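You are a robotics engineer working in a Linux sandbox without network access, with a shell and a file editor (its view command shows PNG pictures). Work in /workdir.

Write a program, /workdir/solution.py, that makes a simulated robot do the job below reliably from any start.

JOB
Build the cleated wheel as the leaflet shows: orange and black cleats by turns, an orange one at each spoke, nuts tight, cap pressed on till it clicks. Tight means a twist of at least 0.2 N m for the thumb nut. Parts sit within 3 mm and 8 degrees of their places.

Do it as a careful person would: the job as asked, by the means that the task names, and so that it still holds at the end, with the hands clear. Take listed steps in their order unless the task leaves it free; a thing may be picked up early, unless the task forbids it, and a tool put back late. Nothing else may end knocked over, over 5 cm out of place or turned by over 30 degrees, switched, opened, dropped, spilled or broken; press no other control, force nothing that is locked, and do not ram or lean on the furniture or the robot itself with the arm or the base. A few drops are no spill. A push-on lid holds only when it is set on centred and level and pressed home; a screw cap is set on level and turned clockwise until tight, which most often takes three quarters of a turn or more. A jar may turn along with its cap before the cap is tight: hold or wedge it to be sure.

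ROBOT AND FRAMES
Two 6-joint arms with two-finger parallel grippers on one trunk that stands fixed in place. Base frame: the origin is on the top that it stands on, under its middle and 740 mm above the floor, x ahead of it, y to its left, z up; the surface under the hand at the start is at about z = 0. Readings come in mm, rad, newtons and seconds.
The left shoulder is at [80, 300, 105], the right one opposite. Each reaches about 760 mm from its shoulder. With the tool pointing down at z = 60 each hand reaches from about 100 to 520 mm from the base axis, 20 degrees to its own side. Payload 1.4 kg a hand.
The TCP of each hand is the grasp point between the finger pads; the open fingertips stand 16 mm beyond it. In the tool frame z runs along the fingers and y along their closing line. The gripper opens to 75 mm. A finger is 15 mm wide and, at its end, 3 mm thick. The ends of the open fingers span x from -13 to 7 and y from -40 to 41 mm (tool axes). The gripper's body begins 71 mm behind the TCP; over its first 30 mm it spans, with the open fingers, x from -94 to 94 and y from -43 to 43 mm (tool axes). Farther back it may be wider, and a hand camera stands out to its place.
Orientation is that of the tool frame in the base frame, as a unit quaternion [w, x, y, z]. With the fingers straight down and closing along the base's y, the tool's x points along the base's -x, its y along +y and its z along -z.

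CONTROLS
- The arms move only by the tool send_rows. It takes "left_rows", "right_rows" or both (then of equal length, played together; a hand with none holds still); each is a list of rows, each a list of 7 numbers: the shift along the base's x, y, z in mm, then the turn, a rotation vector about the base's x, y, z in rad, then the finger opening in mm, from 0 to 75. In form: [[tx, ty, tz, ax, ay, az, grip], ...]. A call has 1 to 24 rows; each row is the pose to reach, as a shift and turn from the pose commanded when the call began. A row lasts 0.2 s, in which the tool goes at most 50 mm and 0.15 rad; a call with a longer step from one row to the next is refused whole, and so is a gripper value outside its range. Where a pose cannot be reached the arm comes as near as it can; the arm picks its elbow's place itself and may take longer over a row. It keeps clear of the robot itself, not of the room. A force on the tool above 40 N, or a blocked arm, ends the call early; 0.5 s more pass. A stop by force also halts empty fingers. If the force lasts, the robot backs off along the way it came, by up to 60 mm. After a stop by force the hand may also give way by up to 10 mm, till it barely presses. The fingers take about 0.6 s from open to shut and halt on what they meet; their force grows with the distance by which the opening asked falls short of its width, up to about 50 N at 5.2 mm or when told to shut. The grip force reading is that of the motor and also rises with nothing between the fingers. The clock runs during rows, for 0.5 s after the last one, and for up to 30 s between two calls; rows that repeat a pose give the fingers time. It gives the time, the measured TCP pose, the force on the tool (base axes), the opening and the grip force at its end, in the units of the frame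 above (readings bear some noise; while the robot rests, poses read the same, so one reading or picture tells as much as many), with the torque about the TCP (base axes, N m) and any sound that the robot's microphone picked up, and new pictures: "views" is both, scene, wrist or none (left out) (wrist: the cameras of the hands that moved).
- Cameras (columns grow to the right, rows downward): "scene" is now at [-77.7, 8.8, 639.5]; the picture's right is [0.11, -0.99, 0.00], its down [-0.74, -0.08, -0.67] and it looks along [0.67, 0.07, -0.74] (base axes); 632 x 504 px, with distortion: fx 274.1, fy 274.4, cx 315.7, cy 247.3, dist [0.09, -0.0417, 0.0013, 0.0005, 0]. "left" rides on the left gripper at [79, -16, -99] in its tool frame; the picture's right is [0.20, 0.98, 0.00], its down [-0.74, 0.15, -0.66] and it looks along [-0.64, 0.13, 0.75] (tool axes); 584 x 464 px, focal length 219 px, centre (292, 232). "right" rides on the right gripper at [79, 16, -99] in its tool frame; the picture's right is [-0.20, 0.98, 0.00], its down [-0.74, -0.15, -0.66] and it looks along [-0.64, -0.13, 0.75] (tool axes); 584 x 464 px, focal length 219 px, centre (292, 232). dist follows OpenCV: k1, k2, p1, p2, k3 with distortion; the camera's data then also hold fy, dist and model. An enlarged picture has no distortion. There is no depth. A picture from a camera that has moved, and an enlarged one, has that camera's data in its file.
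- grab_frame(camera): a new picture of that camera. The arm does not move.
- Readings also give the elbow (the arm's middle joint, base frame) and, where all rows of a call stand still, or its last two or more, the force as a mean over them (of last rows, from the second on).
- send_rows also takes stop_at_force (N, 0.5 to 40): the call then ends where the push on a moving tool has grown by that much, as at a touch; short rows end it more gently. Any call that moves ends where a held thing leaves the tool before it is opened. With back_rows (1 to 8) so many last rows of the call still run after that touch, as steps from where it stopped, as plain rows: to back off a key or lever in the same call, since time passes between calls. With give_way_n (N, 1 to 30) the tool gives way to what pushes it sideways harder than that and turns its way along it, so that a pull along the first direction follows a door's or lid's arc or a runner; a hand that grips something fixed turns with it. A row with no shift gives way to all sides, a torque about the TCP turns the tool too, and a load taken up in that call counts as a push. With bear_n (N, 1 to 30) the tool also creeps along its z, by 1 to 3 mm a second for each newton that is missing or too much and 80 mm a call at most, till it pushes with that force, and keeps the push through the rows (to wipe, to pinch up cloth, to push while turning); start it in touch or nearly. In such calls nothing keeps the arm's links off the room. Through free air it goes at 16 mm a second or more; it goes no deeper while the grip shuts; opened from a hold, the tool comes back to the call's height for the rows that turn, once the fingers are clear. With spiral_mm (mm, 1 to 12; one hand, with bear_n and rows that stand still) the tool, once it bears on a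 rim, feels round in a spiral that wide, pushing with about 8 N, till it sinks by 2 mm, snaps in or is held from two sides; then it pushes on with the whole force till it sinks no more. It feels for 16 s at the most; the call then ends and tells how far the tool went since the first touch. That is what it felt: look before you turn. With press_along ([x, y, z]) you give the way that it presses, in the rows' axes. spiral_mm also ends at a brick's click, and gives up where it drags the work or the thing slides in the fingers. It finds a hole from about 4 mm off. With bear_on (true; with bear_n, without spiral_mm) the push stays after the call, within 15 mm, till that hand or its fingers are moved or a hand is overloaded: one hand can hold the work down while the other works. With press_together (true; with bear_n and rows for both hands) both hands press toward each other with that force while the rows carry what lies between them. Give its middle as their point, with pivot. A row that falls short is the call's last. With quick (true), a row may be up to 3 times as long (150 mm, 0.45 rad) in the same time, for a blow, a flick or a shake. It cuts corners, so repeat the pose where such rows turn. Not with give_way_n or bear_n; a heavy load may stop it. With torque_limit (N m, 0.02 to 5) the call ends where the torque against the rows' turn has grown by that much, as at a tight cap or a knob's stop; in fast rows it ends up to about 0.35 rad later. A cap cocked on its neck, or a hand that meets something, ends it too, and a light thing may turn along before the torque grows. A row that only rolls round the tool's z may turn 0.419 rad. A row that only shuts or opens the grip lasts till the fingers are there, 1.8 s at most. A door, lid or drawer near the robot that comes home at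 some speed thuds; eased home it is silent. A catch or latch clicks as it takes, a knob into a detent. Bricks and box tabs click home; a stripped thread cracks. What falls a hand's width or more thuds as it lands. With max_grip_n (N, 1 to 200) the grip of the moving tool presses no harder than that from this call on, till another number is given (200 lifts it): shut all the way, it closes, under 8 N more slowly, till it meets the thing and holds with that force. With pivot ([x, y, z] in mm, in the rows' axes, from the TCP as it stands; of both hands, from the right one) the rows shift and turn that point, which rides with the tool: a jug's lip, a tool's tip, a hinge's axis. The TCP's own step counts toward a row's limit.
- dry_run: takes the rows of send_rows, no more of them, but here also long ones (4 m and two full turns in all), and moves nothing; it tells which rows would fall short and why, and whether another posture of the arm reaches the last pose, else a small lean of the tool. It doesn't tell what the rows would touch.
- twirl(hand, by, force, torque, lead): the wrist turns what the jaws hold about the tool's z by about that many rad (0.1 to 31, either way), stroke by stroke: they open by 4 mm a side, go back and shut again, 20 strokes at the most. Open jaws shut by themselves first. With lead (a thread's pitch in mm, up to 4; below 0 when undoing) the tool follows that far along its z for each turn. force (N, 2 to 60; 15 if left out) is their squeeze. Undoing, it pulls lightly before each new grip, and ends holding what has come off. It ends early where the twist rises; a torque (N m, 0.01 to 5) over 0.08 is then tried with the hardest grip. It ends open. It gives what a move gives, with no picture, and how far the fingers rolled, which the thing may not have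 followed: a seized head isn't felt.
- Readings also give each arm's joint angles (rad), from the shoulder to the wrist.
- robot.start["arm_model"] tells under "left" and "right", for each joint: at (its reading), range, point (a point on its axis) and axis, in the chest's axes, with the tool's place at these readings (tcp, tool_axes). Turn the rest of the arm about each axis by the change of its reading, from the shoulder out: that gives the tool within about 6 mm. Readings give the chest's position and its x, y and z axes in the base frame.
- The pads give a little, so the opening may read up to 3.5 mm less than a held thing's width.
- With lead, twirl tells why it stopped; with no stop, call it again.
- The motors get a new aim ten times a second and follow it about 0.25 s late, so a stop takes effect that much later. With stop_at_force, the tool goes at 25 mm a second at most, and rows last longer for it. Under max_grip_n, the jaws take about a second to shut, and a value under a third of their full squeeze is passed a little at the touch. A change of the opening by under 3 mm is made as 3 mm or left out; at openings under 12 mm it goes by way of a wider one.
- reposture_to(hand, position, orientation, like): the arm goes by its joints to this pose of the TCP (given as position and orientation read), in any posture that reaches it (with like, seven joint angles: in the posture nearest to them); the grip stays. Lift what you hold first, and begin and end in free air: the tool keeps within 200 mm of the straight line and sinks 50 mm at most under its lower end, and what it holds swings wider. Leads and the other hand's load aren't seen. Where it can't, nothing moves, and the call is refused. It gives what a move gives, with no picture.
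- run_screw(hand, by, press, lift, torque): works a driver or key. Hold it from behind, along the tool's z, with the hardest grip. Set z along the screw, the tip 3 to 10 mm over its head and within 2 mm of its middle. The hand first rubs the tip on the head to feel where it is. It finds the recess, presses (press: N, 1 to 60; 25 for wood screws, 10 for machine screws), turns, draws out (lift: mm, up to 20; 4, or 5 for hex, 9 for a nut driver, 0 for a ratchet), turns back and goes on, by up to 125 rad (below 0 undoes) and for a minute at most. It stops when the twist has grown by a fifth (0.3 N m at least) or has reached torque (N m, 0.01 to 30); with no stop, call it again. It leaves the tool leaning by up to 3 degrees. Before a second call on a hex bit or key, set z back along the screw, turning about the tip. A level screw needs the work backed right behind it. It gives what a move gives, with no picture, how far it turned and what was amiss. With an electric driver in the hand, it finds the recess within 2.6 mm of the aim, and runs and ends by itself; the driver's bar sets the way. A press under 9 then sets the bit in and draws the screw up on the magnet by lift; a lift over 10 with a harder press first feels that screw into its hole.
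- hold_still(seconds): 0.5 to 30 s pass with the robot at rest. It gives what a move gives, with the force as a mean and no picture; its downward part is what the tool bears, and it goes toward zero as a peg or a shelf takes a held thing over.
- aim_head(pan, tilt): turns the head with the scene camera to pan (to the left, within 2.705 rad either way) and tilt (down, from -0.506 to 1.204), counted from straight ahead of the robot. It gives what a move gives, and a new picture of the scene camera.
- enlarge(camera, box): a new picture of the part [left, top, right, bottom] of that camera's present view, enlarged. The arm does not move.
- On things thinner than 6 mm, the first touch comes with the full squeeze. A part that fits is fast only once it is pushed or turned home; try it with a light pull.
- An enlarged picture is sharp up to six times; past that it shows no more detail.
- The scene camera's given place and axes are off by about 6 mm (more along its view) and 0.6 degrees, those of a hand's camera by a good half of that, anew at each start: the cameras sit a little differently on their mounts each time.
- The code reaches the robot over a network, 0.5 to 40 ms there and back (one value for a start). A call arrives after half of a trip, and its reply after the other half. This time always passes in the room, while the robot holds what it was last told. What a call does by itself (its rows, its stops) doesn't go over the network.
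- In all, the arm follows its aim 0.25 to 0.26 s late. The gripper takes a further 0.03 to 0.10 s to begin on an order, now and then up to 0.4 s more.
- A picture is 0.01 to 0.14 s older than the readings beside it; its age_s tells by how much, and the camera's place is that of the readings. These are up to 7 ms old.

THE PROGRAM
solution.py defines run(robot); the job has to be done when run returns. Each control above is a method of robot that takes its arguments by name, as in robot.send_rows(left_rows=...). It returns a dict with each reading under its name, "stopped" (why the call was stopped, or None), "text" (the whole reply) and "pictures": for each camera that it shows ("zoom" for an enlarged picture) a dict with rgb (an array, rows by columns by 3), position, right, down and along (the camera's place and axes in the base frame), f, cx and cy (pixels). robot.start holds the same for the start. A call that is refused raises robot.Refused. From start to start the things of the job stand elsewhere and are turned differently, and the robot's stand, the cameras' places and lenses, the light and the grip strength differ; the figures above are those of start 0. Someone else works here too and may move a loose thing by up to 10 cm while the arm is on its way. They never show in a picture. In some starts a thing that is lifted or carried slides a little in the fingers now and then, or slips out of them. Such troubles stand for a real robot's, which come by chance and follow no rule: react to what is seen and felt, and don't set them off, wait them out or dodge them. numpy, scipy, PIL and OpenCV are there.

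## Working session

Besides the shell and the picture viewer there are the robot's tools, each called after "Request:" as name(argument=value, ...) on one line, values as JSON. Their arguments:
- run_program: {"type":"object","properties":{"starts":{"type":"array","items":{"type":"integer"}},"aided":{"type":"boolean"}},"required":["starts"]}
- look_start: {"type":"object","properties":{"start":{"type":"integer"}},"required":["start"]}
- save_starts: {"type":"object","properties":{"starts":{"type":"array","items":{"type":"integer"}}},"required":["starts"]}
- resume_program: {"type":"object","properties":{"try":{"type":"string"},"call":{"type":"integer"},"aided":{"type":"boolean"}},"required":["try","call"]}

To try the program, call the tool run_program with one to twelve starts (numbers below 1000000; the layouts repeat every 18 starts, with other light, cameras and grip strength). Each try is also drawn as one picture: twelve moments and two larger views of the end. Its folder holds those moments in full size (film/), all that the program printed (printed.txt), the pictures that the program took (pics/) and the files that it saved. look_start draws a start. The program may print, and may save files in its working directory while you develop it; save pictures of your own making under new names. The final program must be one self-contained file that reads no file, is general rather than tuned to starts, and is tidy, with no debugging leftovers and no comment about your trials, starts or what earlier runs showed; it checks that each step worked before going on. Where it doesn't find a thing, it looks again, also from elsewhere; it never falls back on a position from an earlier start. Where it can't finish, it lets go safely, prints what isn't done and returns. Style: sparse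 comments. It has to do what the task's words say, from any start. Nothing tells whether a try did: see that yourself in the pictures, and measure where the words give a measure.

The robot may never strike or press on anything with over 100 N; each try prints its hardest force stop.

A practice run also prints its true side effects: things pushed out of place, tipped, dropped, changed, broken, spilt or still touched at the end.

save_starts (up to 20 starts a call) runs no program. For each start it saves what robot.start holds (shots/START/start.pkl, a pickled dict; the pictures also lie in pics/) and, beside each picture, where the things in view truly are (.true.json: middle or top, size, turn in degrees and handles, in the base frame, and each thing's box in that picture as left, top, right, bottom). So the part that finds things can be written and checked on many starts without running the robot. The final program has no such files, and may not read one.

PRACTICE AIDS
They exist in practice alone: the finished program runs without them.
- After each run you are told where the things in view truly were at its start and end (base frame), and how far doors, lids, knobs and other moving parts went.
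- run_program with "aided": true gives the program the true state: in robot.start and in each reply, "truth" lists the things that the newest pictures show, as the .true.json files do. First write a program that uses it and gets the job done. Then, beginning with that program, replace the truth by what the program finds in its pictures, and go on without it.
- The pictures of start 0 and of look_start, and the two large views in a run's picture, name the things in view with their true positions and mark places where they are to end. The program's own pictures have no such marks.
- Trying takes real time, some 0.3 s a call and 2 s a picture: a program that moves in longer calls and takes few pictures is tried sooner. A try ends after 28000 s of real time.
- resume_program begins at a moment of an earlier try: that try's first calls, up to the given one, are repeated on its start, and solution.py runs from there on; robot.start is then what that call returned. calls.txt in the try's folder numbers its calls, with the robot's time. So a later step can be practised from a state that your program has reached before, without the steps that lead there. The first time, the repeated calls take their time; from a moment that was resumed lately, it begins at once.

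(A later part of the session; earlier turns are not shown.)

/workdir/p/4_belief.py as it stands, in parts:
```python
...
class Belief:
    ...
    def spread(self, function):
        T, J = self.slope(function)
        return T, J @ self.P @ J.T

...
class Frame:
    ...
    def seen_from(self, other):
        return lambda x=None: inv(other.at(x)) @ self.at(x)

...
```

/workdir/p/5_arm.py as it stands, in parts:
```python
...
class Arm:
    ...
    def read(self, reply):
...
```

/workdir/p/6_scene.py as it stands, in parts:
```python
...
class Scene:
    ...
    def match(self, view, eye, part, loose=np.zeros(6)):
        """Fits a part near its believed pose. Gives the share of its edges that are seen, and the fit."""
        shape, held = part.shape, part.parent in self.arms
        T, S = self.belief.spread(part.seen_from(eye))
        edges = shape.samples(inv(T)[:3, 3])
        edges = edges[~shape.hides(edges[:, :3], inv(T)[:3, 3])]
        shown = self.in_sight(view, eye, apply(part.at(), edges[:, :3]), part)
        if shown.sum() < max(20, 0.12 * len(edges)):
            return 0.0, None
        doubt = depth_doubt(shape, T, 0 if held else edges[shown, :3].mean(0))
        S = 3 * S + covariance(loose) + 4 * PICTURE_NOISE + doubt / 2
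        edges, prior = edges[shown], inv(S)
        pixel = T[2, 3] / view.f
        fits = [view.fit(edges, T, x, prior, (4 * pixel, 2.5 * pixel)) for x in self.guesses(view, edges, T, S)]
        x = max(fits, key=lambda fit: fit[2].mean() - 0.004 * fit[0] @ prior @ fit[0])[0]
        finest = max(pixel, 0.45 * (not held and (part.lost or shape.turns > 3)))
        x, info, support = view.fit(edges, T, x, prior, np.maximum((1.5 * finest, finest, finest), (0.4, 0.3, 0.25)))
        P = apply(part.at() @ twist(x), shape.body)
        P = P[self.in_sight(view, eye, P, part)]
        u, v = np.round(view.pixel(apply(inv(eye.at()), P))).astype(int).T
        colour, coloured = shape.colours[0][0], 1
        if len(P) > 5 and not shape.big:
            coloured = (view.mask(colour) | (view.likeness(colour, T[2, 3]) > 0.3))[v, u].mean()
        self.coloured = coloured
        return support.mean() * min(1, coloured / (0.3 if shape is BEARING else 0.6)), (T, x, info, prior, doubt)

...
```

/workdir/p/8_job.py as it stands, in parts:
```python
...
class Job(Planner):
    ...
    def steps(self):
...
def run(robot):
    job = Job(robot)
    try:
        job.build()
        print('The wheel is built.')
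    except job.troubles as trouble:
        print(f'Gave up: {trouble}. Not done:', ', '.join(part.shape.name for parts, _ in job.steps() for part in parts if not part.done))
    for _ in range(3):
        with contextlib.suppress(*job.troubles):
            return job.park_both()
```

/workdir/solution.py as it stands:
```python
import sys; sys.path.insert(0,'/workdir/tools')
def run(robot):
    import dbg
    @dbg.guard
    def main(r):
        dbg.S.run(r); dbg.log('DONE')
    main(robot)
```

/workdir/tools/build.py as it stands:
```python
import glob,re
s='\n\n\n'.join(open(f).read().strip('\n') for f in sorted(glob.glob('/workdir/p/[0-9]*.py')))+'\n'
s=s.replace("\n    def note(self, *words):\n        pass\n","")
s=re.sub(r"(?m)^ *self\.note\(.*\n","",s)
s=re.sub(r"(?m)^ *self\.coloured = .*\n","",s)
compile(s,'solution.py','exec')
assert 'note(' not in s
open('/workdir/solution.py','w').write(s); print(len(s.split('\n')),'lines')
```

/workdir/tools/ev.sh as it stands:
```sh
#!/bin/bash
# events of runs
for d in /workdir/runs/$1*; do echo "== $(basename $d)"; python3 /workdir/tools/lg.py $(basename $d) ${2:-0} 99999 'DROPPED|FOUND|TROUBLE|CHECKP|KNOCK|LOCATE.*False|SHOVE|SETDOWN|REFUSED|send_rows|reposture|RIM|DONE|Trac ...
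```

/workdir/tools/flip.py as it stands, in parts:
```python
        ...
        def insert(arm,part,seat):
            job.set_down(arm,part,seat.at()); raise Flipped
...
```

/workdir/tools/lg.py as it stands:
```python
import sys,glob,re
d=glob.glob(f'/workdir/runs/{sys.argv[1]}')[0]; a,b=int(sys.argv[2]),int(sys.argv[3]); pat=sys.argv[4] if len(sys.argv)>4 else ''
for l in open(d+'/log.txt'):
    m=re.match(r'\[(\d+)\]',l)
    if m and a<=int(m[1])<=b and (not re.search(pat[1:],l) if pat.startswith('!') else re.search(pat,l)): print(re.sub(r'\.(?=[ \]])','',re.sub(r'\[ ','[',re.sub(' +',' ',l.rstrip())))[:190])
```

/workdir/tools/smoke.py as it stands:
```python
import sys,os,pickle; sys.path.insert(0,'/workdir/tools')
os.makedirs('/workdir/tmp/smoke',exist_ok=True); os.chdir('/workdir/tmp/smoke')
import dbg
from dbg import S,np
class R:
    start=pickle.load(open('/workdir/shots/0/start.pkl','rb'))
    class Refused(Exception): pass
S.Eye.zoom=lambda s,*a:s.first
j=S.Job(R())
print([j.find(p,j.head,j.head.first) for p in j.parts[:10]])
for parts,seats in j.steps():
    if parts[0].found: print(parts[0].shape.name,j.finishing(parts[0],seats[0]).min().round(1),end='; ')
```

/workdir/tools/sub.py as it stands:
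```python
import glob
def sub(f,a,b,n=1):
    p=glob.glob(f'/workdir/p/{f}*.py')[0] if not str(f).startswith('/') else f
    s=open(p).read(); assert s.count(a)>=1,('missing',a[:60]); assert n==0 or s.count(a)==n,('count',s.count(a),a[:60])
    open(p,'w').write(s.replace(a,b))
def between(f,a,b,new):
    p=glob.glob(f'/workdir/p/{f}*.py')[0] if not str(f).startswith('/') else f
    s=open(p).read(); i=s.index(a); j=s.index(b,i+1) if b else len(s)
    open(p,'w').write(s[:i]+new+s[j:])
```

Request:
run_program(starts=[120,131,132,133,134,136,137,138,139,140])

```text
start 120: the program ran to its end; ended at 1594 s after 1448 calls; force stops 0; side effects: none; picture: runs/071_start120/film.png
truly, at the start (base frame, mm): wheel drum middle [229.0, 211.0, 23.0], turned -86.0 degrees; tall cleat middle [156.0, -224.0, 27.0], turned -66.0 degrees; low cleat middle [196.0, -316.0, 27.0], turned -66.0 degrees; tall cleat middle [176.0, -270.0, 27.0], turned -66.0 degrees; low cleat middle [216.0, -361.0, 27.0], turned -66.0 degrees; tall cleat middle [202.0, -204.0, 27.0], turned -66.0 degrees; low cleat middle [242.0, -295.0, 27.0], turned -66.0 degrees; tall cleat middle [222.0, -250.0, 27.0], turned -66.0 degrees; low cleat middle [262.0, -341.0, 27.0], turned -66.0 degrees; tall cleat middle [247.0, -184.0, 27.0], turned -66.0 degrees; low cleat middle [288.0, -275.0, 27.0], turned -66.0 degrees; tall cleat middle [267.0, -230.0, 27.0], turned -66.0 degrees; low cleat middle [308.0, -321.0, 27.0], turned -66.0 degrees; clamp plate middle [195.0, 391.0, 8.0], turned -89.0 degrees; flanged bearing middle [513.0, 319.0, 11.0], turned -73.0 degrees; thumb nut middle [436.0, -327.0, 13.0], turned -74.0 degrees
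truly, at the end (base frame, mm): wheel drum middle [275.0, -75.0, 58.0], turned -90.0 degrees; tall cleat middle [353.0, -75.0, 58.0], turned 0.0 degrees; low cleat middle [210.0, -38.0, 58.0], turned 152.0 degrees; tall cleat middle [196.0, -76.0, 58.0], turned -178.0 degrees; low cleat middle [340.0, -38.0, 58.0], turned 30.0 degrees; tall cleat middle [236.0, -143.0, 58.0], turned -118.0 degrees; low cleat middle [210.0, -113.0, 58.0], turned -150.0 degrees; tall cleat middle [313.0, -143.0, 58.0], turned -62.0 degrees; low cleat middle [274.0, 0.0, 58.0], turned 90.0 degrees; tall cleat middle [235.0, -8.0, 58.0], turned 122.0 degrees; low cleat middle [274.0, -150.0, 58.0], turned -90.0 degrees; tall cleat middle [314.0, -8.0, 58.0], turned 59.0 degrees; low cleat middle [339.0, -113.0, 58.0], turned -33.0 degrees; clamp plate middle [275.0, -74.0, 89.0], turned 150.0 degrees; flanged bearing middle [275.0, -75.0, 96.0], turned -109.0 degrees; thumb nut middle [227.0, -75.0, 98.0], turned -136.0 degrees
The wheel is built.

start 131: the program ran to its end; ended at 1124 s after 1133 calls; force stops 0; side effects: none; picture: runs/071_start131/film.png
truly, at the start (base frame, mm): wheel drum middle [120.0, -107.0, 23.0], turned -15.0 degrees; tall cleat middle [413.0, -284.0, 27.0], turned -62.0 degrees; low cleat middle [460.0, -372.0, 27.0], turned -62.0 degrees; tall cleat middle [436.0, -328.0, 27.0], turned -62.0 degrees; low cleat middle [484.0, -416.0, 27.0], turned -62.0 degrees; tall cleat middle [457.0, -260.0, 27.0], turned -62.0 degrees; low cleat middle [504.0, -348.0, 27.0], turned -62.0 degrees; tall cleat middle [480.0, -304.0, 27.0], turned -62.0 degrees; low cleat middle [528.0, -392.0, 27.0], turned -62.0 degrees; tall cleat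 middle [501.0, -237.0, 27.0], turned -62.0 degrees; low cleat middle [548.0, -325.0, 27.0], turned -62.0 degrees; tall cleat middle [524.0, -281.0, 27.0], turned -62.0 degrees; low cleat middle [572.0, -369.0, 27.0], turned -62.0 degrees; clamp plate middle [-72.0, 185.0, 8.0], turned -53.0 degrees; flanged bearing middle [45.0, 103.0, 11.0], turned -65.0 degrees; thumb nut middle [546.0, -497.0, 13.0], turned -46.0 degrees
truly, at the end (base frame, mm): wheel drum middle [318.0, -212.0, 58.0], turned -45.0 degrees; tall cleat middle [339.0, -288.0, 58.0], turned -74.0 degrees; low cleat middle [265.0, -160.0, 58.0], turned 135.0 degrees; tall cleat middle [297.0, -137.0, 58.0], turned 104.0 degrees; low cleat middle [391.0, -193.0, 58.0], turned 15.0 degrees; tall cleat middle [373.0, -156.0, 58.0], turned 45.0 degrees; low cleat middle [337.0, -140.0, 58.0], turned 76.0 degrees; tall cleat middle [394.0, -232.0, 58.0], turned -16.0 degrees; low cleat middle [372.0, -265.0, 58.0], turned -45.0 degrees; tall cleat middle [242.0, -192.0, 58.0], turned 165.0 degrees; low cleat middle [246.0, -232.0, 58.0], turned -165.0 degrees; tall cleat middle [263.0, -268.0, 58.0], turned -136.0 degrees; low cleat middle [299.0, -285.0, 58.0], turned -104.0 degrees; clamp plate middle [318.0, -213.0, 89.0], turned -45.0 degrees; flanged bearing middle [318.0, -212.0, 96.0], turned -160.0 degrees; thumb nut middle [284.0, -246.0, 98.0], turned -35.0 degrees
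The wheel is built.

start 132: the program ran to its end; ended at 1194 s after 1209 calls; force stops 1, the hardest at 46 N; side effects: none; picture: runs/071_start132/film.png
truly, at the start (base frame, mm): wheel drum middle [285.0, 212.0, 23.0], turned -89.0 degrees; tall cleat middle [228.0, -182.0, 27.0], turned -97.0 degrees; low cleat middle [217.0, -281.0, 27.0], turned -97.0 degrees; tall cleat middle [222.0, -231.0, 27.0], turned -97.0 degrees; low cleat middle [211.0, -331.0, 27.0], turned -97.0 degrees; tall cleat middle [278.0, -188.0, 27.0], turned -97.0 degrees; low cleat middle [266.0, -287.0, 27.0], turned -97.0 degrees; tall cleat middle [272.0, -237.0, 27.0], turned -97.0 degrees; low cleat middle [260.0, -337.0, 27.0], turned -97.0 degrees; tall cleat middle [328.0, -193.0, 27.0], turned -97.0 degrees; low cleat middle [316.0, -293.0, 27.0], turned -97.0 degrees; tall cleat middle [322.0, -243.0, 27.0], turned -97.0 degrees; low cleat middle [310.0, -342.0, 27.0], turned -97.0 degrees; clamp plate middle [225.0, 431.0, 8.0], turned -141.0 degrees; flanged bearing middle [416.0, 301.0, 11.0], turned -115.0 degrees; thumb nut middle [336.0, -429.0, 13.0], turned -93.0 degrees
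truly, at the end (base frame, mm): wheel drum middle [275.0, -75.0, 58.0], turned -90.0 degrees; tall cleat middle [196.0, -75.0, 58.0], turned -180.0 degrees; low cleat middle [340.0, -113.0, 58.0], turned -31.0 degrees; tall cleat middle [314.0, -143.0, 58.0], turned -60.0 degrees; low cleat middle [209.0, -38.0, 58.0], turned 150.0 degrees; tall cleat middle [353.0, -75.0, 58.0], turned 0.0 degrees; low cleat middle [275.0, -151.0, 58.0], turned -89.0 degrees; tall cleat middle [235.0, -143.0, 58.0], turned -120.0 degrees; low cleat middle [340.0, -37.0, 58.0], turned 30.0 degrees; tall cleat middle [314.0, -7.0, 58.0], turned 59.0 degrees; low cleat middle [210.0, -113.0, 58.0], turned -150.0 degrees; tall cleat middle [236.0, -7.0, 58.0], turned 118.0 degrees; low cleat middle [275.0, 0.0, 58.0], turned 88.0 degrees; clamp plate middle [275.0, -76.0, 89.0], turned 150.0 degrees; flanged bearing middle [275.0, -75.0, 96.0], turned 161.0 degrees; thumb nut middle [299.0, -33.0, 98.0], turned -126.0 degrees
The wheel is built.

start 133: the program ran to its end; ended at 1456 s after 1389 calls; force stops 0; side effects: none; picture: runs/071_start133/film.png
truly, at the start (base frame, mm): wheel drum middle [236.0, 235.0, 23.0], turned -90.0 degrees; tall cleat middle [157.0, -214.0, 27.0], turned -75.0 degrees; low cleat middle [184.0, -310.0, 27.0], turned -75.0 degrees; tall cleat middle [171.0, -262.0, 27.0], turned -75.0 degrees; low cleat middle [197.0, -358.0, 27.0], turned -75.0 degrees; tall cleat middle [206.0, -200.0, 27.0], turned -75.0 degrees; low cleat middle [232.0, -297.0, 27.0], turned -75.0 degrees; tall cleat middle [219.0, -249.0, 27.0], turned -75.0 degrees; low cleat middle [245.0, -345.0, 27.0], turned -75.0 degrees; tall cleat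 middle [254.0, -187.0, 27.0], turned -75.0 degrees; low cleat middle [280.0, -284.0, 27.0], turned -75.0 degrees; tall cleat middle [267.0, -235.0, 27.0], turned -75.0 degrees; low cleat middle [294.0, -332.0, 27.0], turned -75.0 degrees; clamp plate middle [319.0, 447.0, 8.0], turned -125.0 degrees; flanged bearing middle [470.0, 357.0, 11.0], turned -97.0 degrees; thumb nut middle [402.0, -359.0, 13.0], turned -128.0 degrees
truly, at the end (base frame, mm): wheel drum middle [275.0, -76.0, 58.0], turned -90.0 degrees; tall cleat middle [314.0, -143.0, 58.0], turned -63.0 degrees; low cleat middle [210.0, -38.0, 58.0], turned 148.0 degrees; tall cleat middle [196.0, -75.0, 58.0], turned -180.0 degrees; low cleat middle [275.0, 0.0, 58.0], turned 89.0 degrees; tall cleat middle [236.0, -143.0, 58.0], turned -120.0 degrees; low cleat middle [275.0, -151.0, 58.0], turned -90.0 degrees; tall cleat middle [353.0, -76.0, 58.0], turned -3.0 degrees; low cleat middle [340.0, -38.0, 58.0], turned 30.0 degrees; tall cleat middle [236.0, -8.0, 58.0], turned 120.0 degrees; low cleat middle [210.0, -113.0, 58.0], turned -151.0 degrees; tall cleat middle [314.0, -8.0, 58.0], turned 60.0 degrees; low cleat middle [340.0, -113.0, 58.0], turned -32.0 degrees; clamp plate middle [276.0, -75.0, 89.0], turned 150.0 degrees; flanged bearing middle [275.0, -75.0, 96.0], turned -179.0 degrees; thumb nut middle [299.0, -117.0, 98.0], turned -169.0 degrees
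The wheel is built.

start 134: the program ran to its end; ended at 1345 s after 1244 calls; force stops 0; side effects: none; picture: runs/071_start134/film.png
truly, at the start (base frame, mm): wheel drum middle [223.0, 218.0, 23.0], turned -88.0 degrees; tall cleat middle [205.0, -206.0, 27.0], turned -89.0 degrees; low cleat middle [206.0, -306.0, 27.0], turned -89.0 degrees; tall cleat middle [205.0, -256.0, 27.0], turned -89.0 degrees; low cleat middle [206.0, -356.0, 27.0], turned -89.0 degrees; tall cleat middle [255.0, -206.0, 27.0], turned -89.0 degrees; low cleat middle [256.0, -306.0, 27.0], turned -89.0 degrees; tall cleat middle [255.0, -256.0, 27.0], turned -89.0 degrees; low cleat middle [256.0, -356.0, 27.0], turned -89.0 degrees; tall cleat middle [305.0, -205.0, 27.0], turned -89.0 degrees; low cleat middle [306.0, -305.0, 27.0], turned -89.0 degrees; tall cleat middle [305.0, -255.0, 27.0], turned -89.0 degrees; low cleat middle [306.0, -355.0, 27.0], turned -89.0 degrees; clamp plate middle [389.0, 438.0, 8.0], turned -83.0 degrees; flanged bearing middle [448.0, 328.0, 11.0], turned -118.0 degrees; thumb nut middle [385.0, -366.0, 13.0], turned -56.0 degrees
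truly, at the end (base frame, mm): wheel drum middle [274.0, -75.0, 58.0], turned 150.0 degrees; tall cleat middle [235.0, -143.0, 58.0], turned -121.0 degrees; low cleat middle [209.0, -113.0, 58.0], turned -150.0 degrees; tall cleat middle [314.0, -143.0, 58.0], turned -60.0 degrees; low cleat middle [209.0, -38.0, 58.0], turned 148.0 degrees; tall cleat middle [353.0, -75.0, 58.0], turned 0.0 degrees; tall cleat middle [314.0, -7.0, 58.0], turned 60.0 degrees; low cleat middle [339.0, -38.0, 58.0], turned 30.0 degrees; tall cleat middle [235.0, -8.0, 58.0], turned 123.0 degrees; low cleat middle [275.0, -150.0, 58.0], turned -90.0 degrees; tall cleat middle [196.0, -75.0, 58.0], turned -180.0 degrees; low cleat middle [274.0, 0.0, 58.0], turned 90.0 degrees; clamp plate middle [275.0, -75.0, 89.0], turned 150.0 degrees; flanged bearing middle [275.0, -75.0, 96.0], turned 146.0 degrees; thumb nut middle [299.0, -117.0, 98.0], turned -12.0 degrees; thumb nut middle [227.0, -75.0, 98.0], turned 53.0 degrees
The wheel is built.

start 136: the program ran to its end; ended at 1097 s after 1112 calls; force stops 0; side effects: none; picture: runs/071_start136/film.png
truly, at the start (base frame, mm): wheel drum middle [224.0, 233.0, 23.0], turned -63.0 degrees; tall cleat middle [208.0, -198.0, 27.0], turned -93.0 degrees; low cleat middle [204.0, -297.0, 27.0], turned -93.0 degrees; tall cleat middle [206.0, -248.0, 27.0], turned -93.0 degrees; low cleat middle [201.0, -347.0, 27.0], turned -93.0 degrees; tall cleat middle [258.0, -200.0, 27.0], turned -93.0 degrees; low cleat middle [254.0, -300.0, 27.0], turned -93.0 degrees; tall cleat middle [256.0, -250.0, 27.0], turned -93.0 degrees; low cleat middle [251.0, -350.0, 27.0], turned -93.0 degrees; tall cleat middle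 [308.0, -202.0, 27.0], turned -93.0 degrees; low cleat middle [303.0, -302.0, 27.0], turned -93.0 degrees; tall cleat middle [306.0, -252.0, 27.0], turned -93.0 degrees; low cleat middle [301.0, -352.0, 27.0], turned -93.0 degrees; clamp plate middle [404.0, 432.0, 8.0], turned -94.0 degrees; flanged bearing middle [483.0, 243.0, 11.0], turned -86.0 degrees; thumb nut middle [301.0, -458.0, 13.0], turned -109.0 degrees
truly, at the end (base frame, mm): wheel drum middle [275.0, -75.0, 58.0], turned 150.0 degrees; tall cleat middle [236.0, -143.0, 58.0], turned -120.0 degrees; low cleat middle [210.0, -113.0, 58.0], turned -151.0 degrees; tall cleat middle [197.0, -75.0, 58.0], turned -180.0 degrees; low cleat middle [209.0, -38.0, 58.0], turned 151.0 degrees; tall cleat middle [353.0, -75.0, 58.0], turned 0.0 degrees; low cleat middle [340.0, -112.0, 58.0], turned -30.0 degrees; tall cleat middle [314.0, -7.0, 58.0], turned 60.0 degrees; low cleat middle [275.0, 0.0, 58.0], turned 90.0 degrees; tall cleat middle [314.0, -143.0, 58.0], turned -60.0 degrees; low cleat middle [275.0, -150.0, 58.0], turned -90.0 degrees; tall cleat middle [235.0, -7.0, 58.0], turned 120.0 degrees; low cleat middle [340.0, -37.0, 58.0], turned 30.0 degrees; clamp plate middle [275.0, -76.0, 89.0], turned 150.0 degrees; flanged bearing middle [275.0, -75.0, 96.0], turned -152.0 degrees; thumb nut middle [299.0, -117.0, 98.0], turned -19.0 degrees
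The wheel is built.

start 137: the program ran to its end; ended at 1554 s after 1458 calls; force stops 0; side effects: none; picture: runs/071_start137/film.png
truly, at the start (base frame, mm): wheel drum middle [159.0, -49.0, 23.0], turned -41.0 degrees; tall cleat middle [399.0, -300.0, 27.0], turned -38.0 degrees; low cleat middle [478.0, -362.0, 27.0], turned -38.0 degrees; tall cleat middle [438.0, -331.0, 27.0], turned -38.0 degrees; low cleat middle [517.0, -393.0, 27.0], turned -38.0 degrees; tall cleat middle [430.0, -261.0, 27.0], turned -38.0 degrees; low cleat middle [509.0, -323.0, 27.0], turned -38.0 degrees; tall cleat middle [469.0, -292.0, 27.0], turned -38.0 degrees; low cleat middle [548.0, -354.0, 27.0], turned -38.0 degrees; tall cleat middle [461.0, -221.0, 27.0], turned -38.0 degrees; low cleat middle [540.0, -283.0, 27.0], turned -38.0 degrees; tall cleat middle [500.0, -252.0, 27.0], turned -38.0 degrees; low cleat middle [579.0, -314.0, 27.0], turned -38.0 degrees; clamp plate middle [-102.0, 150.0, 8.0], turned -91.0 degrees; flanged bearing middle [70.0, 55.0, 11.0], turned -39.0 degrees; thumb nut middle [460.0, -444.0, 13.0], turned -58.0 degrees
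truly, at the end (base frame, mm): wheel drum middle [318.0, -212.0, 58.0], turned -165.0 degrees; tall cleat middle [338.0, -288.0, 58.0], turned -75.0 degrees; low cleat middle [298.0, -285.0, 58.0], turned -105.0 degrees; tall cleat middle [243.0, -192.0, 58.0], turned 165.0 degrees; low cleat middle [265.0, -159.0, 58.0], turned 135.0 degrees; tall cleat middle [263.0, -268.0, 58.0], turned -134.0 degrees; low cleat middle [371.0, -266.0, 58.0], turned -45.0 degrees; tall cleat middle [298.0, -137.0, 58.0], turned 105.0 degrees; low cleat middle [245.0, -232.0, 58.0], turned -165.0 degrees; tall cleat middle [374.0, -158.0, 58.0], turned 42.0 degrees; low cleat middle [338.0, -140.0, 58.0], turned 76.0 degrees; tall cleat middle [394.0, -233.0, 58.0], turned -16.0 degrees; low cleat middle [391.0, -193.0, 58.0], turned 14.0 degrees; clamp plate middle [319.0, -212.0, 89.0], turned 75.0 degrees; flanged bearing middle [319.0, -212.0, 96.0], turned 151.0 degrees; thumb nut middle [306.0, -166.0, 98.0], turned -179.0 degrees
The wheel is built.

start 138: the program ran to its end; ended at 1269 s after 1241 calls; force stops 0; side effects: none; picture: runs/071_start138/film.png
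truly, at the start (base frame, mm): wheel drum middle [229.0, 211.0, 23.0], turned -86.0 degrees; tall cleat middle [156.0, -224.0, 27.0], turned -66.0 degrees; low cleat middle [196.0, -316.0, 27.0], turned -66.0 degrees; tall cleat middle [176.0, -270.0, 27.0], turned -66.0 degrees; low cleat middle [216.0, -361.0, 27.0], turned -66.0 degrees; tall cleat middle [202.0, -204.0, 27.0], turned -66.0 degrees; low cleat middle [242.0, -295.0, 27.0], turned -66.0 degrees; tall cleat middle [222.0, -250.0, 27.0], turned -66.0 degrees; low cleat middle [262.0, -341.0, 27.0], turned -66.0 degrees; tall cleat middle [247.0, -184.0, 27.0], turned -66.0 degrees; low cleat middle [288.0, -275.0, 27.0], turned -66.0 degrees; tall cleat middle [267.0, -230.0, 27.0], turned -66.0 degrees; low cleat middle [308.0, -321.0, 27.0], turned -66.0 degrees; clamp plate middle [195.0, 391.0, 8.0], turned -89.0 degrees; flanged bearing middle [513.0, 319.0, 11.0], turned -73.0 degrees; thumb nut middle [436.0, -327.0, 13.0], turned -74.0 degrees
truly, at the end (base frame, mm): wheel drum middle [275.0, -75.0, 58.0], turned -89.0 degrees; tall cleat middle [353.0, -74.0, 58.0], turned 0.0 degrees; low cleat middle [209.0, -38.0, 58.0], turned 151.0 degrees; tall cleat middle [236.0, -8.0, 58.0], turned 117.0 degrees; low cleat middle [274.0, 0.0, 58.0], turned 90.0 degrees; tall cleat middle [197.0, -76.0, 58.0], turned -180.0 degrees; low cleat middle [210.0, -113.0, 58.0], turned -149.0 degrees; tall cleat middle [237.0, -143.0, 58.0], turned -120.0 degrees; low cleat middle [339.0, -37.0, 58.0], turned 34.0 degrees; tall cleat middle [315.0, -143.0, 58.0], turned -61.0 degrees; low cleat middle [275.0, -150.0, 58.0], turned -89.0 degrees; tall cleat middle [314.0, -7.0, 58.0], turned 60.0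 degrees; low cleat middle [341.0, -112.0, 58.0], turned -29.0 degrees; clamp plate middle [275.0, -75.0, 89.0], turned 150.0 degrees; flanged bearing middle [275.0, -75.0, 96.0], turned -123.0 degrees; thumb nut middle [227.0, -75.0, 98.0], turned -138.0 degrees
The wheel is built.

start 139: the program ran to its end; ended at 1290 s after 1243 calls; force stops 0; side effects: none; picture: runs/071_start139/film.png
truly, at the start (base frame, mm): wheel drum middle [170.0, -80.0, 23.0], turned -58.0 degrees; tall cleat middle [169.0, -440.0, 27.0], turned -94.0 degrees; low cleat middle [162.0, -539.0, 27.0], turned -94.0 degrees; tall cleat middle [166.0, -489.0, 27.0], turned -94.0 degrees; low cleat middle [158.0, -589.0, 27.0], turned -94.0 degrees; tall cleat middle [219.0, -443.0, 27.0], turned -94.0 degrees; low cleat middle [212.0, -543.0, 27.0], turned -94.0 degrees; tall cleat middle [215.0, -493.0, 27.0], turned -94.0 degrees; low cleat middle [208.0, -593.0, 27.0], turned -94.0 degrees; tall cleat middle [269.0, -447.0, 27.0], turned -94.0 degrees; low cleat middle [262.0, -547.0, 27.0], turned -94.0 degrees; tall cleat middle [265.0, -497.0, 27.0], turned -94.0 degrees; low cleat middle [258.0, -597.0, 27.0], turned -94.0 degrees; clamp plate middle [192.0, 146.0, 8.0], turned -96.0 degrees; flanged bearing middle [472.0, 44.0, 11.0], turned -63.0 degrees; thumb nut middle [216.0, -661.0, 13.0], turned -76.0 degrees
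truly, at the end (base frame, mm): wheel drum middle [225.0, -325.0, 58.0], turned -90.0 degrees; tall cleat middle [186.0, -257.0, 58.0], turned 122.0 degrees; low cleat middle [291.0, -288.0, 58.0], turned 30.0 degrees; tall cleat middle [264.0, -393.0, 58.0], turned -58.0 degrees; low cleat middle [160.0, -287.0, 58.0], turned 153.0 degrees; tall cleat middle [147.0, -324.0, 58.0], turned 179.0 degrees; low cleat middle [160.0, -362.0, 58.0], turned -151.0 degrees; tall cleat middle [186.0, -392.0, 58.0], turned -122.0 degrees; low cleat middle [225.0, -250.0, 58.0], turned 92.0 degrees; tall cleat middle [304.0, -325.0, 58.0], turned 0.0 degrees; low cleat middle [290.0, -363.0, 58.0], turned -28.0 degrees; tall cleat middle [265.0, -258.0, 58.0], turned 58.0 degrees; low cleat middle [225.0, -400.0, 58.0], turned -89.0 degrees; clamp plate middle [225.0, -325.0, 89.0], turned 150.0 degrees; flanged bearing middle [225.0, -325.0, 96.0], turned -144.0 degrees; thumb nut middle [249.0, -367.0, 98.0], turned -167.0 degrees
The wheel is built.

start 140: the program ran to its end; ended at 1171 s after 1184 calls; force stops 0; side effects: none; picture: runs/071_start140/film.png
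truly, at the start (base frame, mm): wheel drum middle [290.0, 248.0, 23.0], turned -96.0 degrees; tall cleat middle [277.0, -177.0, 27.0], turned -85.0 degrees; low cleat middle [285.0, -277.0, 27.0], turned -85.0 degrees; tall cleat middle [281.0, -227.0, 27.0], turned -85.0 degrees; low cleat middle [289.0, -327.0, 27.0], turned -85.0 degrees; tall cleat middle [327.0, -173.0, 27.0], turned -85.0 degrees; low cleat middle [335.0, -273.0, 27.0], turned -85.0 degrees; tall cleat middle [331.0, -223.0, 27.0], turned -85.0 degrees; low cleat middle [339.0, -323.0, 27.0], turned -85.0 degrees; tall cleat middle [377.0, -169.0, 27.0], turned -85.0 degrees; low cleat middle [385.0, -269.0, 27.0], turned -85.0 degrees; tall cleat middle [381.0, -219.0, 27.0], turned -85.0 degrees; low cleat middle [389.0, -319.0, 27.0], turned -85.0 degrees; clamp plate middle [215.0, 434.0, 8.0], turned -102.0 degrees; flanged bearing middle [400.0, 321.0, 11.0], turned -67.0 degrees; thumb nut middle [193.0, -338.0, 13.0], turned -56.0 degrees
truly, at the end (base frame, mm): wheel drum middle [275.0, -75.0, 58.0], turned 150.0 degrees; tall cleat middle [196.0, -75.0, 58.0], turned -180.0 degrees; low cleat middle [210.0, -112.0, 58.0], turned -152.0 degrees; tall cleat middle [236.0, -143.0, 58.0], turned -120.0 degrees; low cleat middle [275.0, 1.0, 58.0], turned 90.0 degrees; tall cleat middle [314.0, -142.0, 58.0], turned -60.0 degrees; low cleat middle [210.0, -37.0, 58.0], turned 150.0 degrees; tall cleat middle [235.0, -7.0, 58.0], turned 120.0 degrees; low cleat middle [340.0, -37.0, 58.0], turned 30.0 degrees; tall cleat middle [314.0, -7.0, 58.0], turned 60.0 degrees; low cleat middle [275.0, -150.0, 58.0], turned -89.0 degrees; tall cleat middle [353.0, -75.0, 58.0], turned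 -3.0 degrees; low cleat middle [340.0, -112.0, 58.0], turned -30.0 degrees; clamp plate middle [274.0, -75.0, 89.0], turned 150.0 degrees; flanged bearing middle [275.0, -75.0, 96.0], turned -164.0 degrees; thumb nut middle [299.0, -117.0, 98.0], turned -145.0 degrees
The wheel is built.
```

```bash
cd /workdir; python3 tools/build.py; cp solution.py safe_071.py; bash tools/ev.sh 071 0 3000 | sed -E 's/(\. [0-9]+;)+/./g; s/\[[0-9]+\] send_rows[^;]*;//g; s/the (right|left) arm stopped: (stopped in row [0-9]+ )?//g; s/\[[0-9]+\] RIM;/R/g' | grep . | paste - - | cut -c1-700; grep -c "heard: snap" runs/071*/log.txt | cut -d: -f2 | tr '\n' ' '
```

```text
2135 lines
== 071_start120	.R.[516] TROUBLE (right hand): the held thing left the tool;[540] LOCATE black [736 372 10] F;[554] LOCATE black [732 556 10] F;[598] TROUBLE something is in the way to the black;[638] LOCATE black [736 372 10] F;[670] LOCATE black [732 -272 10] F;[715] SETDOWN;.[1448] DONE;
== 071_start131	.x2 R.[619] SETDOWN;.[1133] DONE;
== 071_start132	.R.R.R.[1118] TROUBLE (right hand): the force on the tool passed its limit at;.[1209] DONE;
== 071_start133	.R.[639] TROUBLE (right hand): the held thing left the tool;[704] SETDOWN;.[1138] TROUBLE (left hand): the held thing left the tool;[1188] SETDOWN;.[1389] DONE;
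== 071_start134	.[225] TROUBLE (right hand): the held thing left the tool;[276] SETDOWN;.[348] TROUBLE the orange is not where it was;.[1244] DONE;
== 071_start136	.[1112] DONE;
== 071_start137	.[580] SETDOWN;.[648] TROUBLE (right hand): the held thing left the tool;[698] SETDOWN;[719] TROUBLE (right hand): the held thing left the tool;[740] LOCATE thumb nut [335 -137 39] F;[784] SETDOWN;x2 R.[1458] DONE;
== 071_start138	.[947] TROUBLE (left hand): the held thing left the tool;.[1241] DONE;
== 071_start139	.[315] SETDOWN;.[837] TROUBLE (right hand): the held thing left the tool;.[1243] DONE;
== 071_start140	.[62] TROUBLE the drum is not where it was;.R.[1184] DONE;
1 1 1 1 1 1 1 1 1 1 
```

```bash
cd /workdir; python3 tools/lg.py 071_start120 512 716 'TROUB|PLAN|LOCATE|HULL|PICK|SETDOWN|SHOVE|CHECK' | cut -c1-110; python3 tools/lg.py 071_start120 594 599 'move|match' | cut -c1-150; python3 tools/lg.py 071_start132 1085 1125 'SEATED|SINK' | cut -c1-60 | sed 's/SINK//' | paste - - -
```

```text
[516] TROUBLE the right arm stopped: stopped in row 13 (right hand): the held thing left the tool; the command
[540] HULL black cleat 5 [736 372 10] 61 merit 0.15 sup 0.27 [740 348 9]
[540] LOCATE black cleat [736 372 10] False [230.5 -179.6 135.7] [-0.03 -0.01 1 ]
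[554] HULL black cleat 5 [732 556 10] 61 merit 0.14 sup 0.28 [744 545 4]
[554] LOCATE black cleat [732 556 10] False [230.5 -179.6 135.7] [-0.03 -0.01 1 ]
[572] HULL black cleat 5 [230 -180 20] 115 merit 0.52 sup 0.64 [202 -234 14]
[586] HULL black cleat 10 [202 -234 14] 51 merit 0.52 sup 0.69 [202 -234 14]
[586] LOCATE black cleat [230 -180 20] True [201.8 -233.9 14.1] [0.91 0.41 -0 ]
[591] PLAN black cleat 12.33 left 178 90.0 [0 0 50 0 0 20]
[598] TROUBLE something is in the way to the black cleat
[623] HULL black cleat 5 [736 372 10] 61 merit 0.16 sup 0.27 [740 336 10]
[638] HULL black cleat 10 [740 336 10] 51 merit 0.18 sup 0.28 [740 315 11]
[638] LOCATE black cleat [736 372 10] False [202.1 -233.9 13.9] [0.91 0.42 -0 ]
[655] HULL black cleat 5 [732 -272 10] 61 merit 0.22 sup 0.34 [739 -238 7]
[670] HULL black cleat 10 [739 -238 7] 51 merit 0.17 sup 0.31 [741 -239 6]
[670] LOCATE black cleat [732 -272 10] False [202.1 -233.9 13.9] [0.91 0.42 -0 ]
[686] HULL black cleat 5 [202 -234 20] 115 merit 0.58 sup 0.64 [202 -234 15]
[700] HULL black cleat 10 [202 -234 15] 51 merit 0.59 sup 0.69 [202 -234 14]
[700] LOCATE black cleat [202 -234 20] True [201.7 -233.6 14.2] [0.89 0.45 0.02]
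[703] PLAN black cleat 15.29 right 186 90.0 [0 0 50 0 0 20]
[713] PICK 45.0 [0.18 0.26 0.33] 44.4
[715] SETDOWN [[0.0, -1.0, -0.0, 316.0], [0.0, 0.0, -1.0, -469.5], [1.0, 0.0, 0.0, 0.0]]
[594] move left 2 [199 -228 73] err [0.8 3.6 3.9] [-1 -20 19 -3 8 5] F [0.1 -0.3 0.8]
[595] match#464 left black cleat sup 0.71 col 0.96 n 127 chi 0.3 [0.2 1.2 0.5 17.9 -4.3 24.4]
[595] match#465 left black cleat loose sup 0.71 col 0.96 n 127 chi 0.3 [0.2 1.3 0.5 20.8 -5.4 24.7]
[596] move left 4 [199 -228 43] err [1.3 3.9 3.1] [-3 -17 17 -0 5 3] F [0.1 -0.2 0.9]
[597] match#466 left black cleat sup 0.71 col 1.00 n 127 chi 1.2 [0.1 -0.1 -0 -11.9 -0.2 36.8]
[597] match#467 left black cleat loose sup 0.70 col 1.00 n 127 chi 1.1 [0.1 -0.1 -0 -12.3 0.4 36.7]
[598] move left 3 [199 -228 23] err [3.4 -1.3 8.9] [-4 -19 8 -13 5 -6] F [-1 1.1 -0.5]
[1094]  0 7.3 [0.4 0.9 0.7] 8	[1095]  0 6.3 [0.1 -1.8 6.6] 8	[1096]  3 5.7 [0.2 -1 9.1] 8
[1097]  6 5.2 [-0.4 -1.3 10.7] 8	[1098]  9 5.0 [1.2 -1 16.5] 8	[1099]  12 4.3 [-0.3 -1.6 17.4] 8
[1100]  15 3.8 [0.2 -0.6 19.6] 8	[1101]  18 2.1 [0 -0.6 21.6] 8	[1102]  21 -1.1 [1.2 -0.4 25.5] 8
[1103]  21 -1.7 [0.7 -1.6 27.1] 8	[1105]  15 2.5 [-0.7 -0.8 21.7] 7	[1107]  18 1.4 [-0.4 -0.6 22.5] 7
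[1109]  21 -0.5 [0.4 -0.2 26.2] 7	[1111]  24 -2.9 [-0.4 1.6 26.6] 7	[1113]  27 -3.8 [-0.1 0.2 30.9] 7
[1115]  27 -4.1 [1.4 -0.8 30.8] 6	[1123] SEATED [0.31 -0.12 0.31 0.66 0.51 0.02]	
```

```bash
cd /workdir; python3 - <<'E'
import ast,re,collections
s=open('solution.py').read(); t=ast.parse(s)
cnt=collections.Counter(re.findall(r'\w+',s))
defs=set()
for n in ast.walk(t):
    if isinstance(n,(ast.FunctionDef,ast.ClassDef)): defs.add(n.name)
    if isinstance(n,ast.Attribute) and isinstance(n.ctx,ast.Store): defs.add(n.attr)
loads={n.id for n in ast.walk(t) if isinstance(n,ast.Name) and isinstance(n.ctx,ast.Load)}|{n.attr for n in ast.walk(t) if isinstance(n,ast.Attribute) and isinstance(n.ctx,ast.Load)}
for n in t.body:
    if isinstance(n,ast.Assign): defs|={m.id for m in ast.walk(n) if isinstance(m,ast.Name) and isinstance(m.ctx,ast.Store)}
    if isinstance(n,(ast.Import,ast.ImportFrom)): defs|={a.asname or a.name for a in n.names}
print('unused',sorted(d for d in defs if d not in loads))
for f in ast.walk(t):
    if isinstance(f,ast.FunctionDef):
        st={m.id for m in ast.walk(f) if isinstance(m,ast.Name) and isinstance(m.ctx,ast.Store)}|{a.arg for a in f.args.args}
        ld={m.id for m in ast.walk(f) if isinstance(m,ast.Name) and isinstance(m.ctx,ast.Load)}
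        u=st-ld-{'_','self'}
        if u: print(f.name,u)
print('longest',sorted(map(len,s.split('\n')))[-8:])
E
grep -n "#" solution.py | grep -v -- "-----" | cut -c1-150; grep -n "print\|open(\|truth\|pickle" solution.py | cut -c1-120
```

```text
unused []
rims {'z'}
frame {'T'}
longest [126, 127, 128, 128, 129, 132, 135, 138]
457:    s.lies(turn(Y, 1.72))  # let go like this, one that was upside down topples onto its side
820:BEND = np.array([0, 7, 5, 7, 3, 0]) / 1000  # by which a level link hangs lower than its joint reads
1387:GUARD = 20.0  # the robot keeps its arms about this far apart
1628:FLEX = 0.45  # mm by which the readings overstate the travel, per newton
1629:TIGHT = 0.24  # N m, with the wrist's own friction
1937:                # It stands on the rim, which tells its height and so its depth in the picture.
2129:        print('The wheel is built.')
2131:        print(f'Gave up: {trouble}. Not done:', ', '.join(part.shape.name for parts, _ in job.steps() for part in p
```

```bash
cd /workdir; grep -n -A4 "def rims" p/2_shapes.py; python3 - <<'E'
import sys; sys.path.insert(0,'tools')
from sub import *
sub('6_',"""        T, S = self.belief.spread(part.seen_from(eye))
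        radius""","""        _, S = self.belief.spread(part.seen_from(eye))
        radius""")
sub(8,"""        print(f'Gave up: {trouble}. Not done:', ', '.join(part.shape.name for parts, _ in job.steps() for part in parts if not part.done))
""","""        left_over = [part.shape.name for parts, _ in job.steps() for part in parts if not part.done]
        print(f'Gave up: {trouble}. Not done:', ', '.join(left_over))
""")
E
```

```text
127:    def rims(self):
128-        """For each solid, points round its upper and lower rim."""
129-        outlines = [circle(r, 16) if r else box(x, y)[:4] for _, (x, y, z, r) in self.solids]
130-        return [apply(T, np.vstack([level(rim, -size[2]), level(rim, size[2])]))
131-                for (T, size), rim in zip(self.solids, outlines)]
```

```bash
cd /workdir; python3 - <<'E'
import sys; sys.path.insert(0,'tools')
from sub import *
sub(2,"for _, (x, y, z, r) in self.solids]","for _, (x, y, _, r) in self.solids]")
E
python3 tools/smoke.py; echo; python3 tools/build.py; cp solution.py safe_072.py; python3 -c "import solution"; tail -16 solution.py; md5sum solution.py
```

```text
[True, True, True, False, False, True, True, True, True, False]
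drum 0.8; thumb nut 0.6; bearing 0.7; cap 0.6; 
2136 lines
                part, seat = self.install([part for part in parts if not part.done], seats)
                seats.remove(seat)
                part.done = True


def run(robot):
    job = Job(robot)
    try:
        job.build()
        print('The wheel is built.')
    except job.troubles as trouble:
        left_over = [part.shape.name for parts, _ in job.steps() for part in parts if not part.done]
        print(f'Gave up: {trouble}. Not done:', ', '.join(left_over))
    for _ in range(3):
        with contextlib.suppress(*job.troubles):
            return job.park_both()
cbf49542bd8a15a12eea0d5762724c40  solution.py
```

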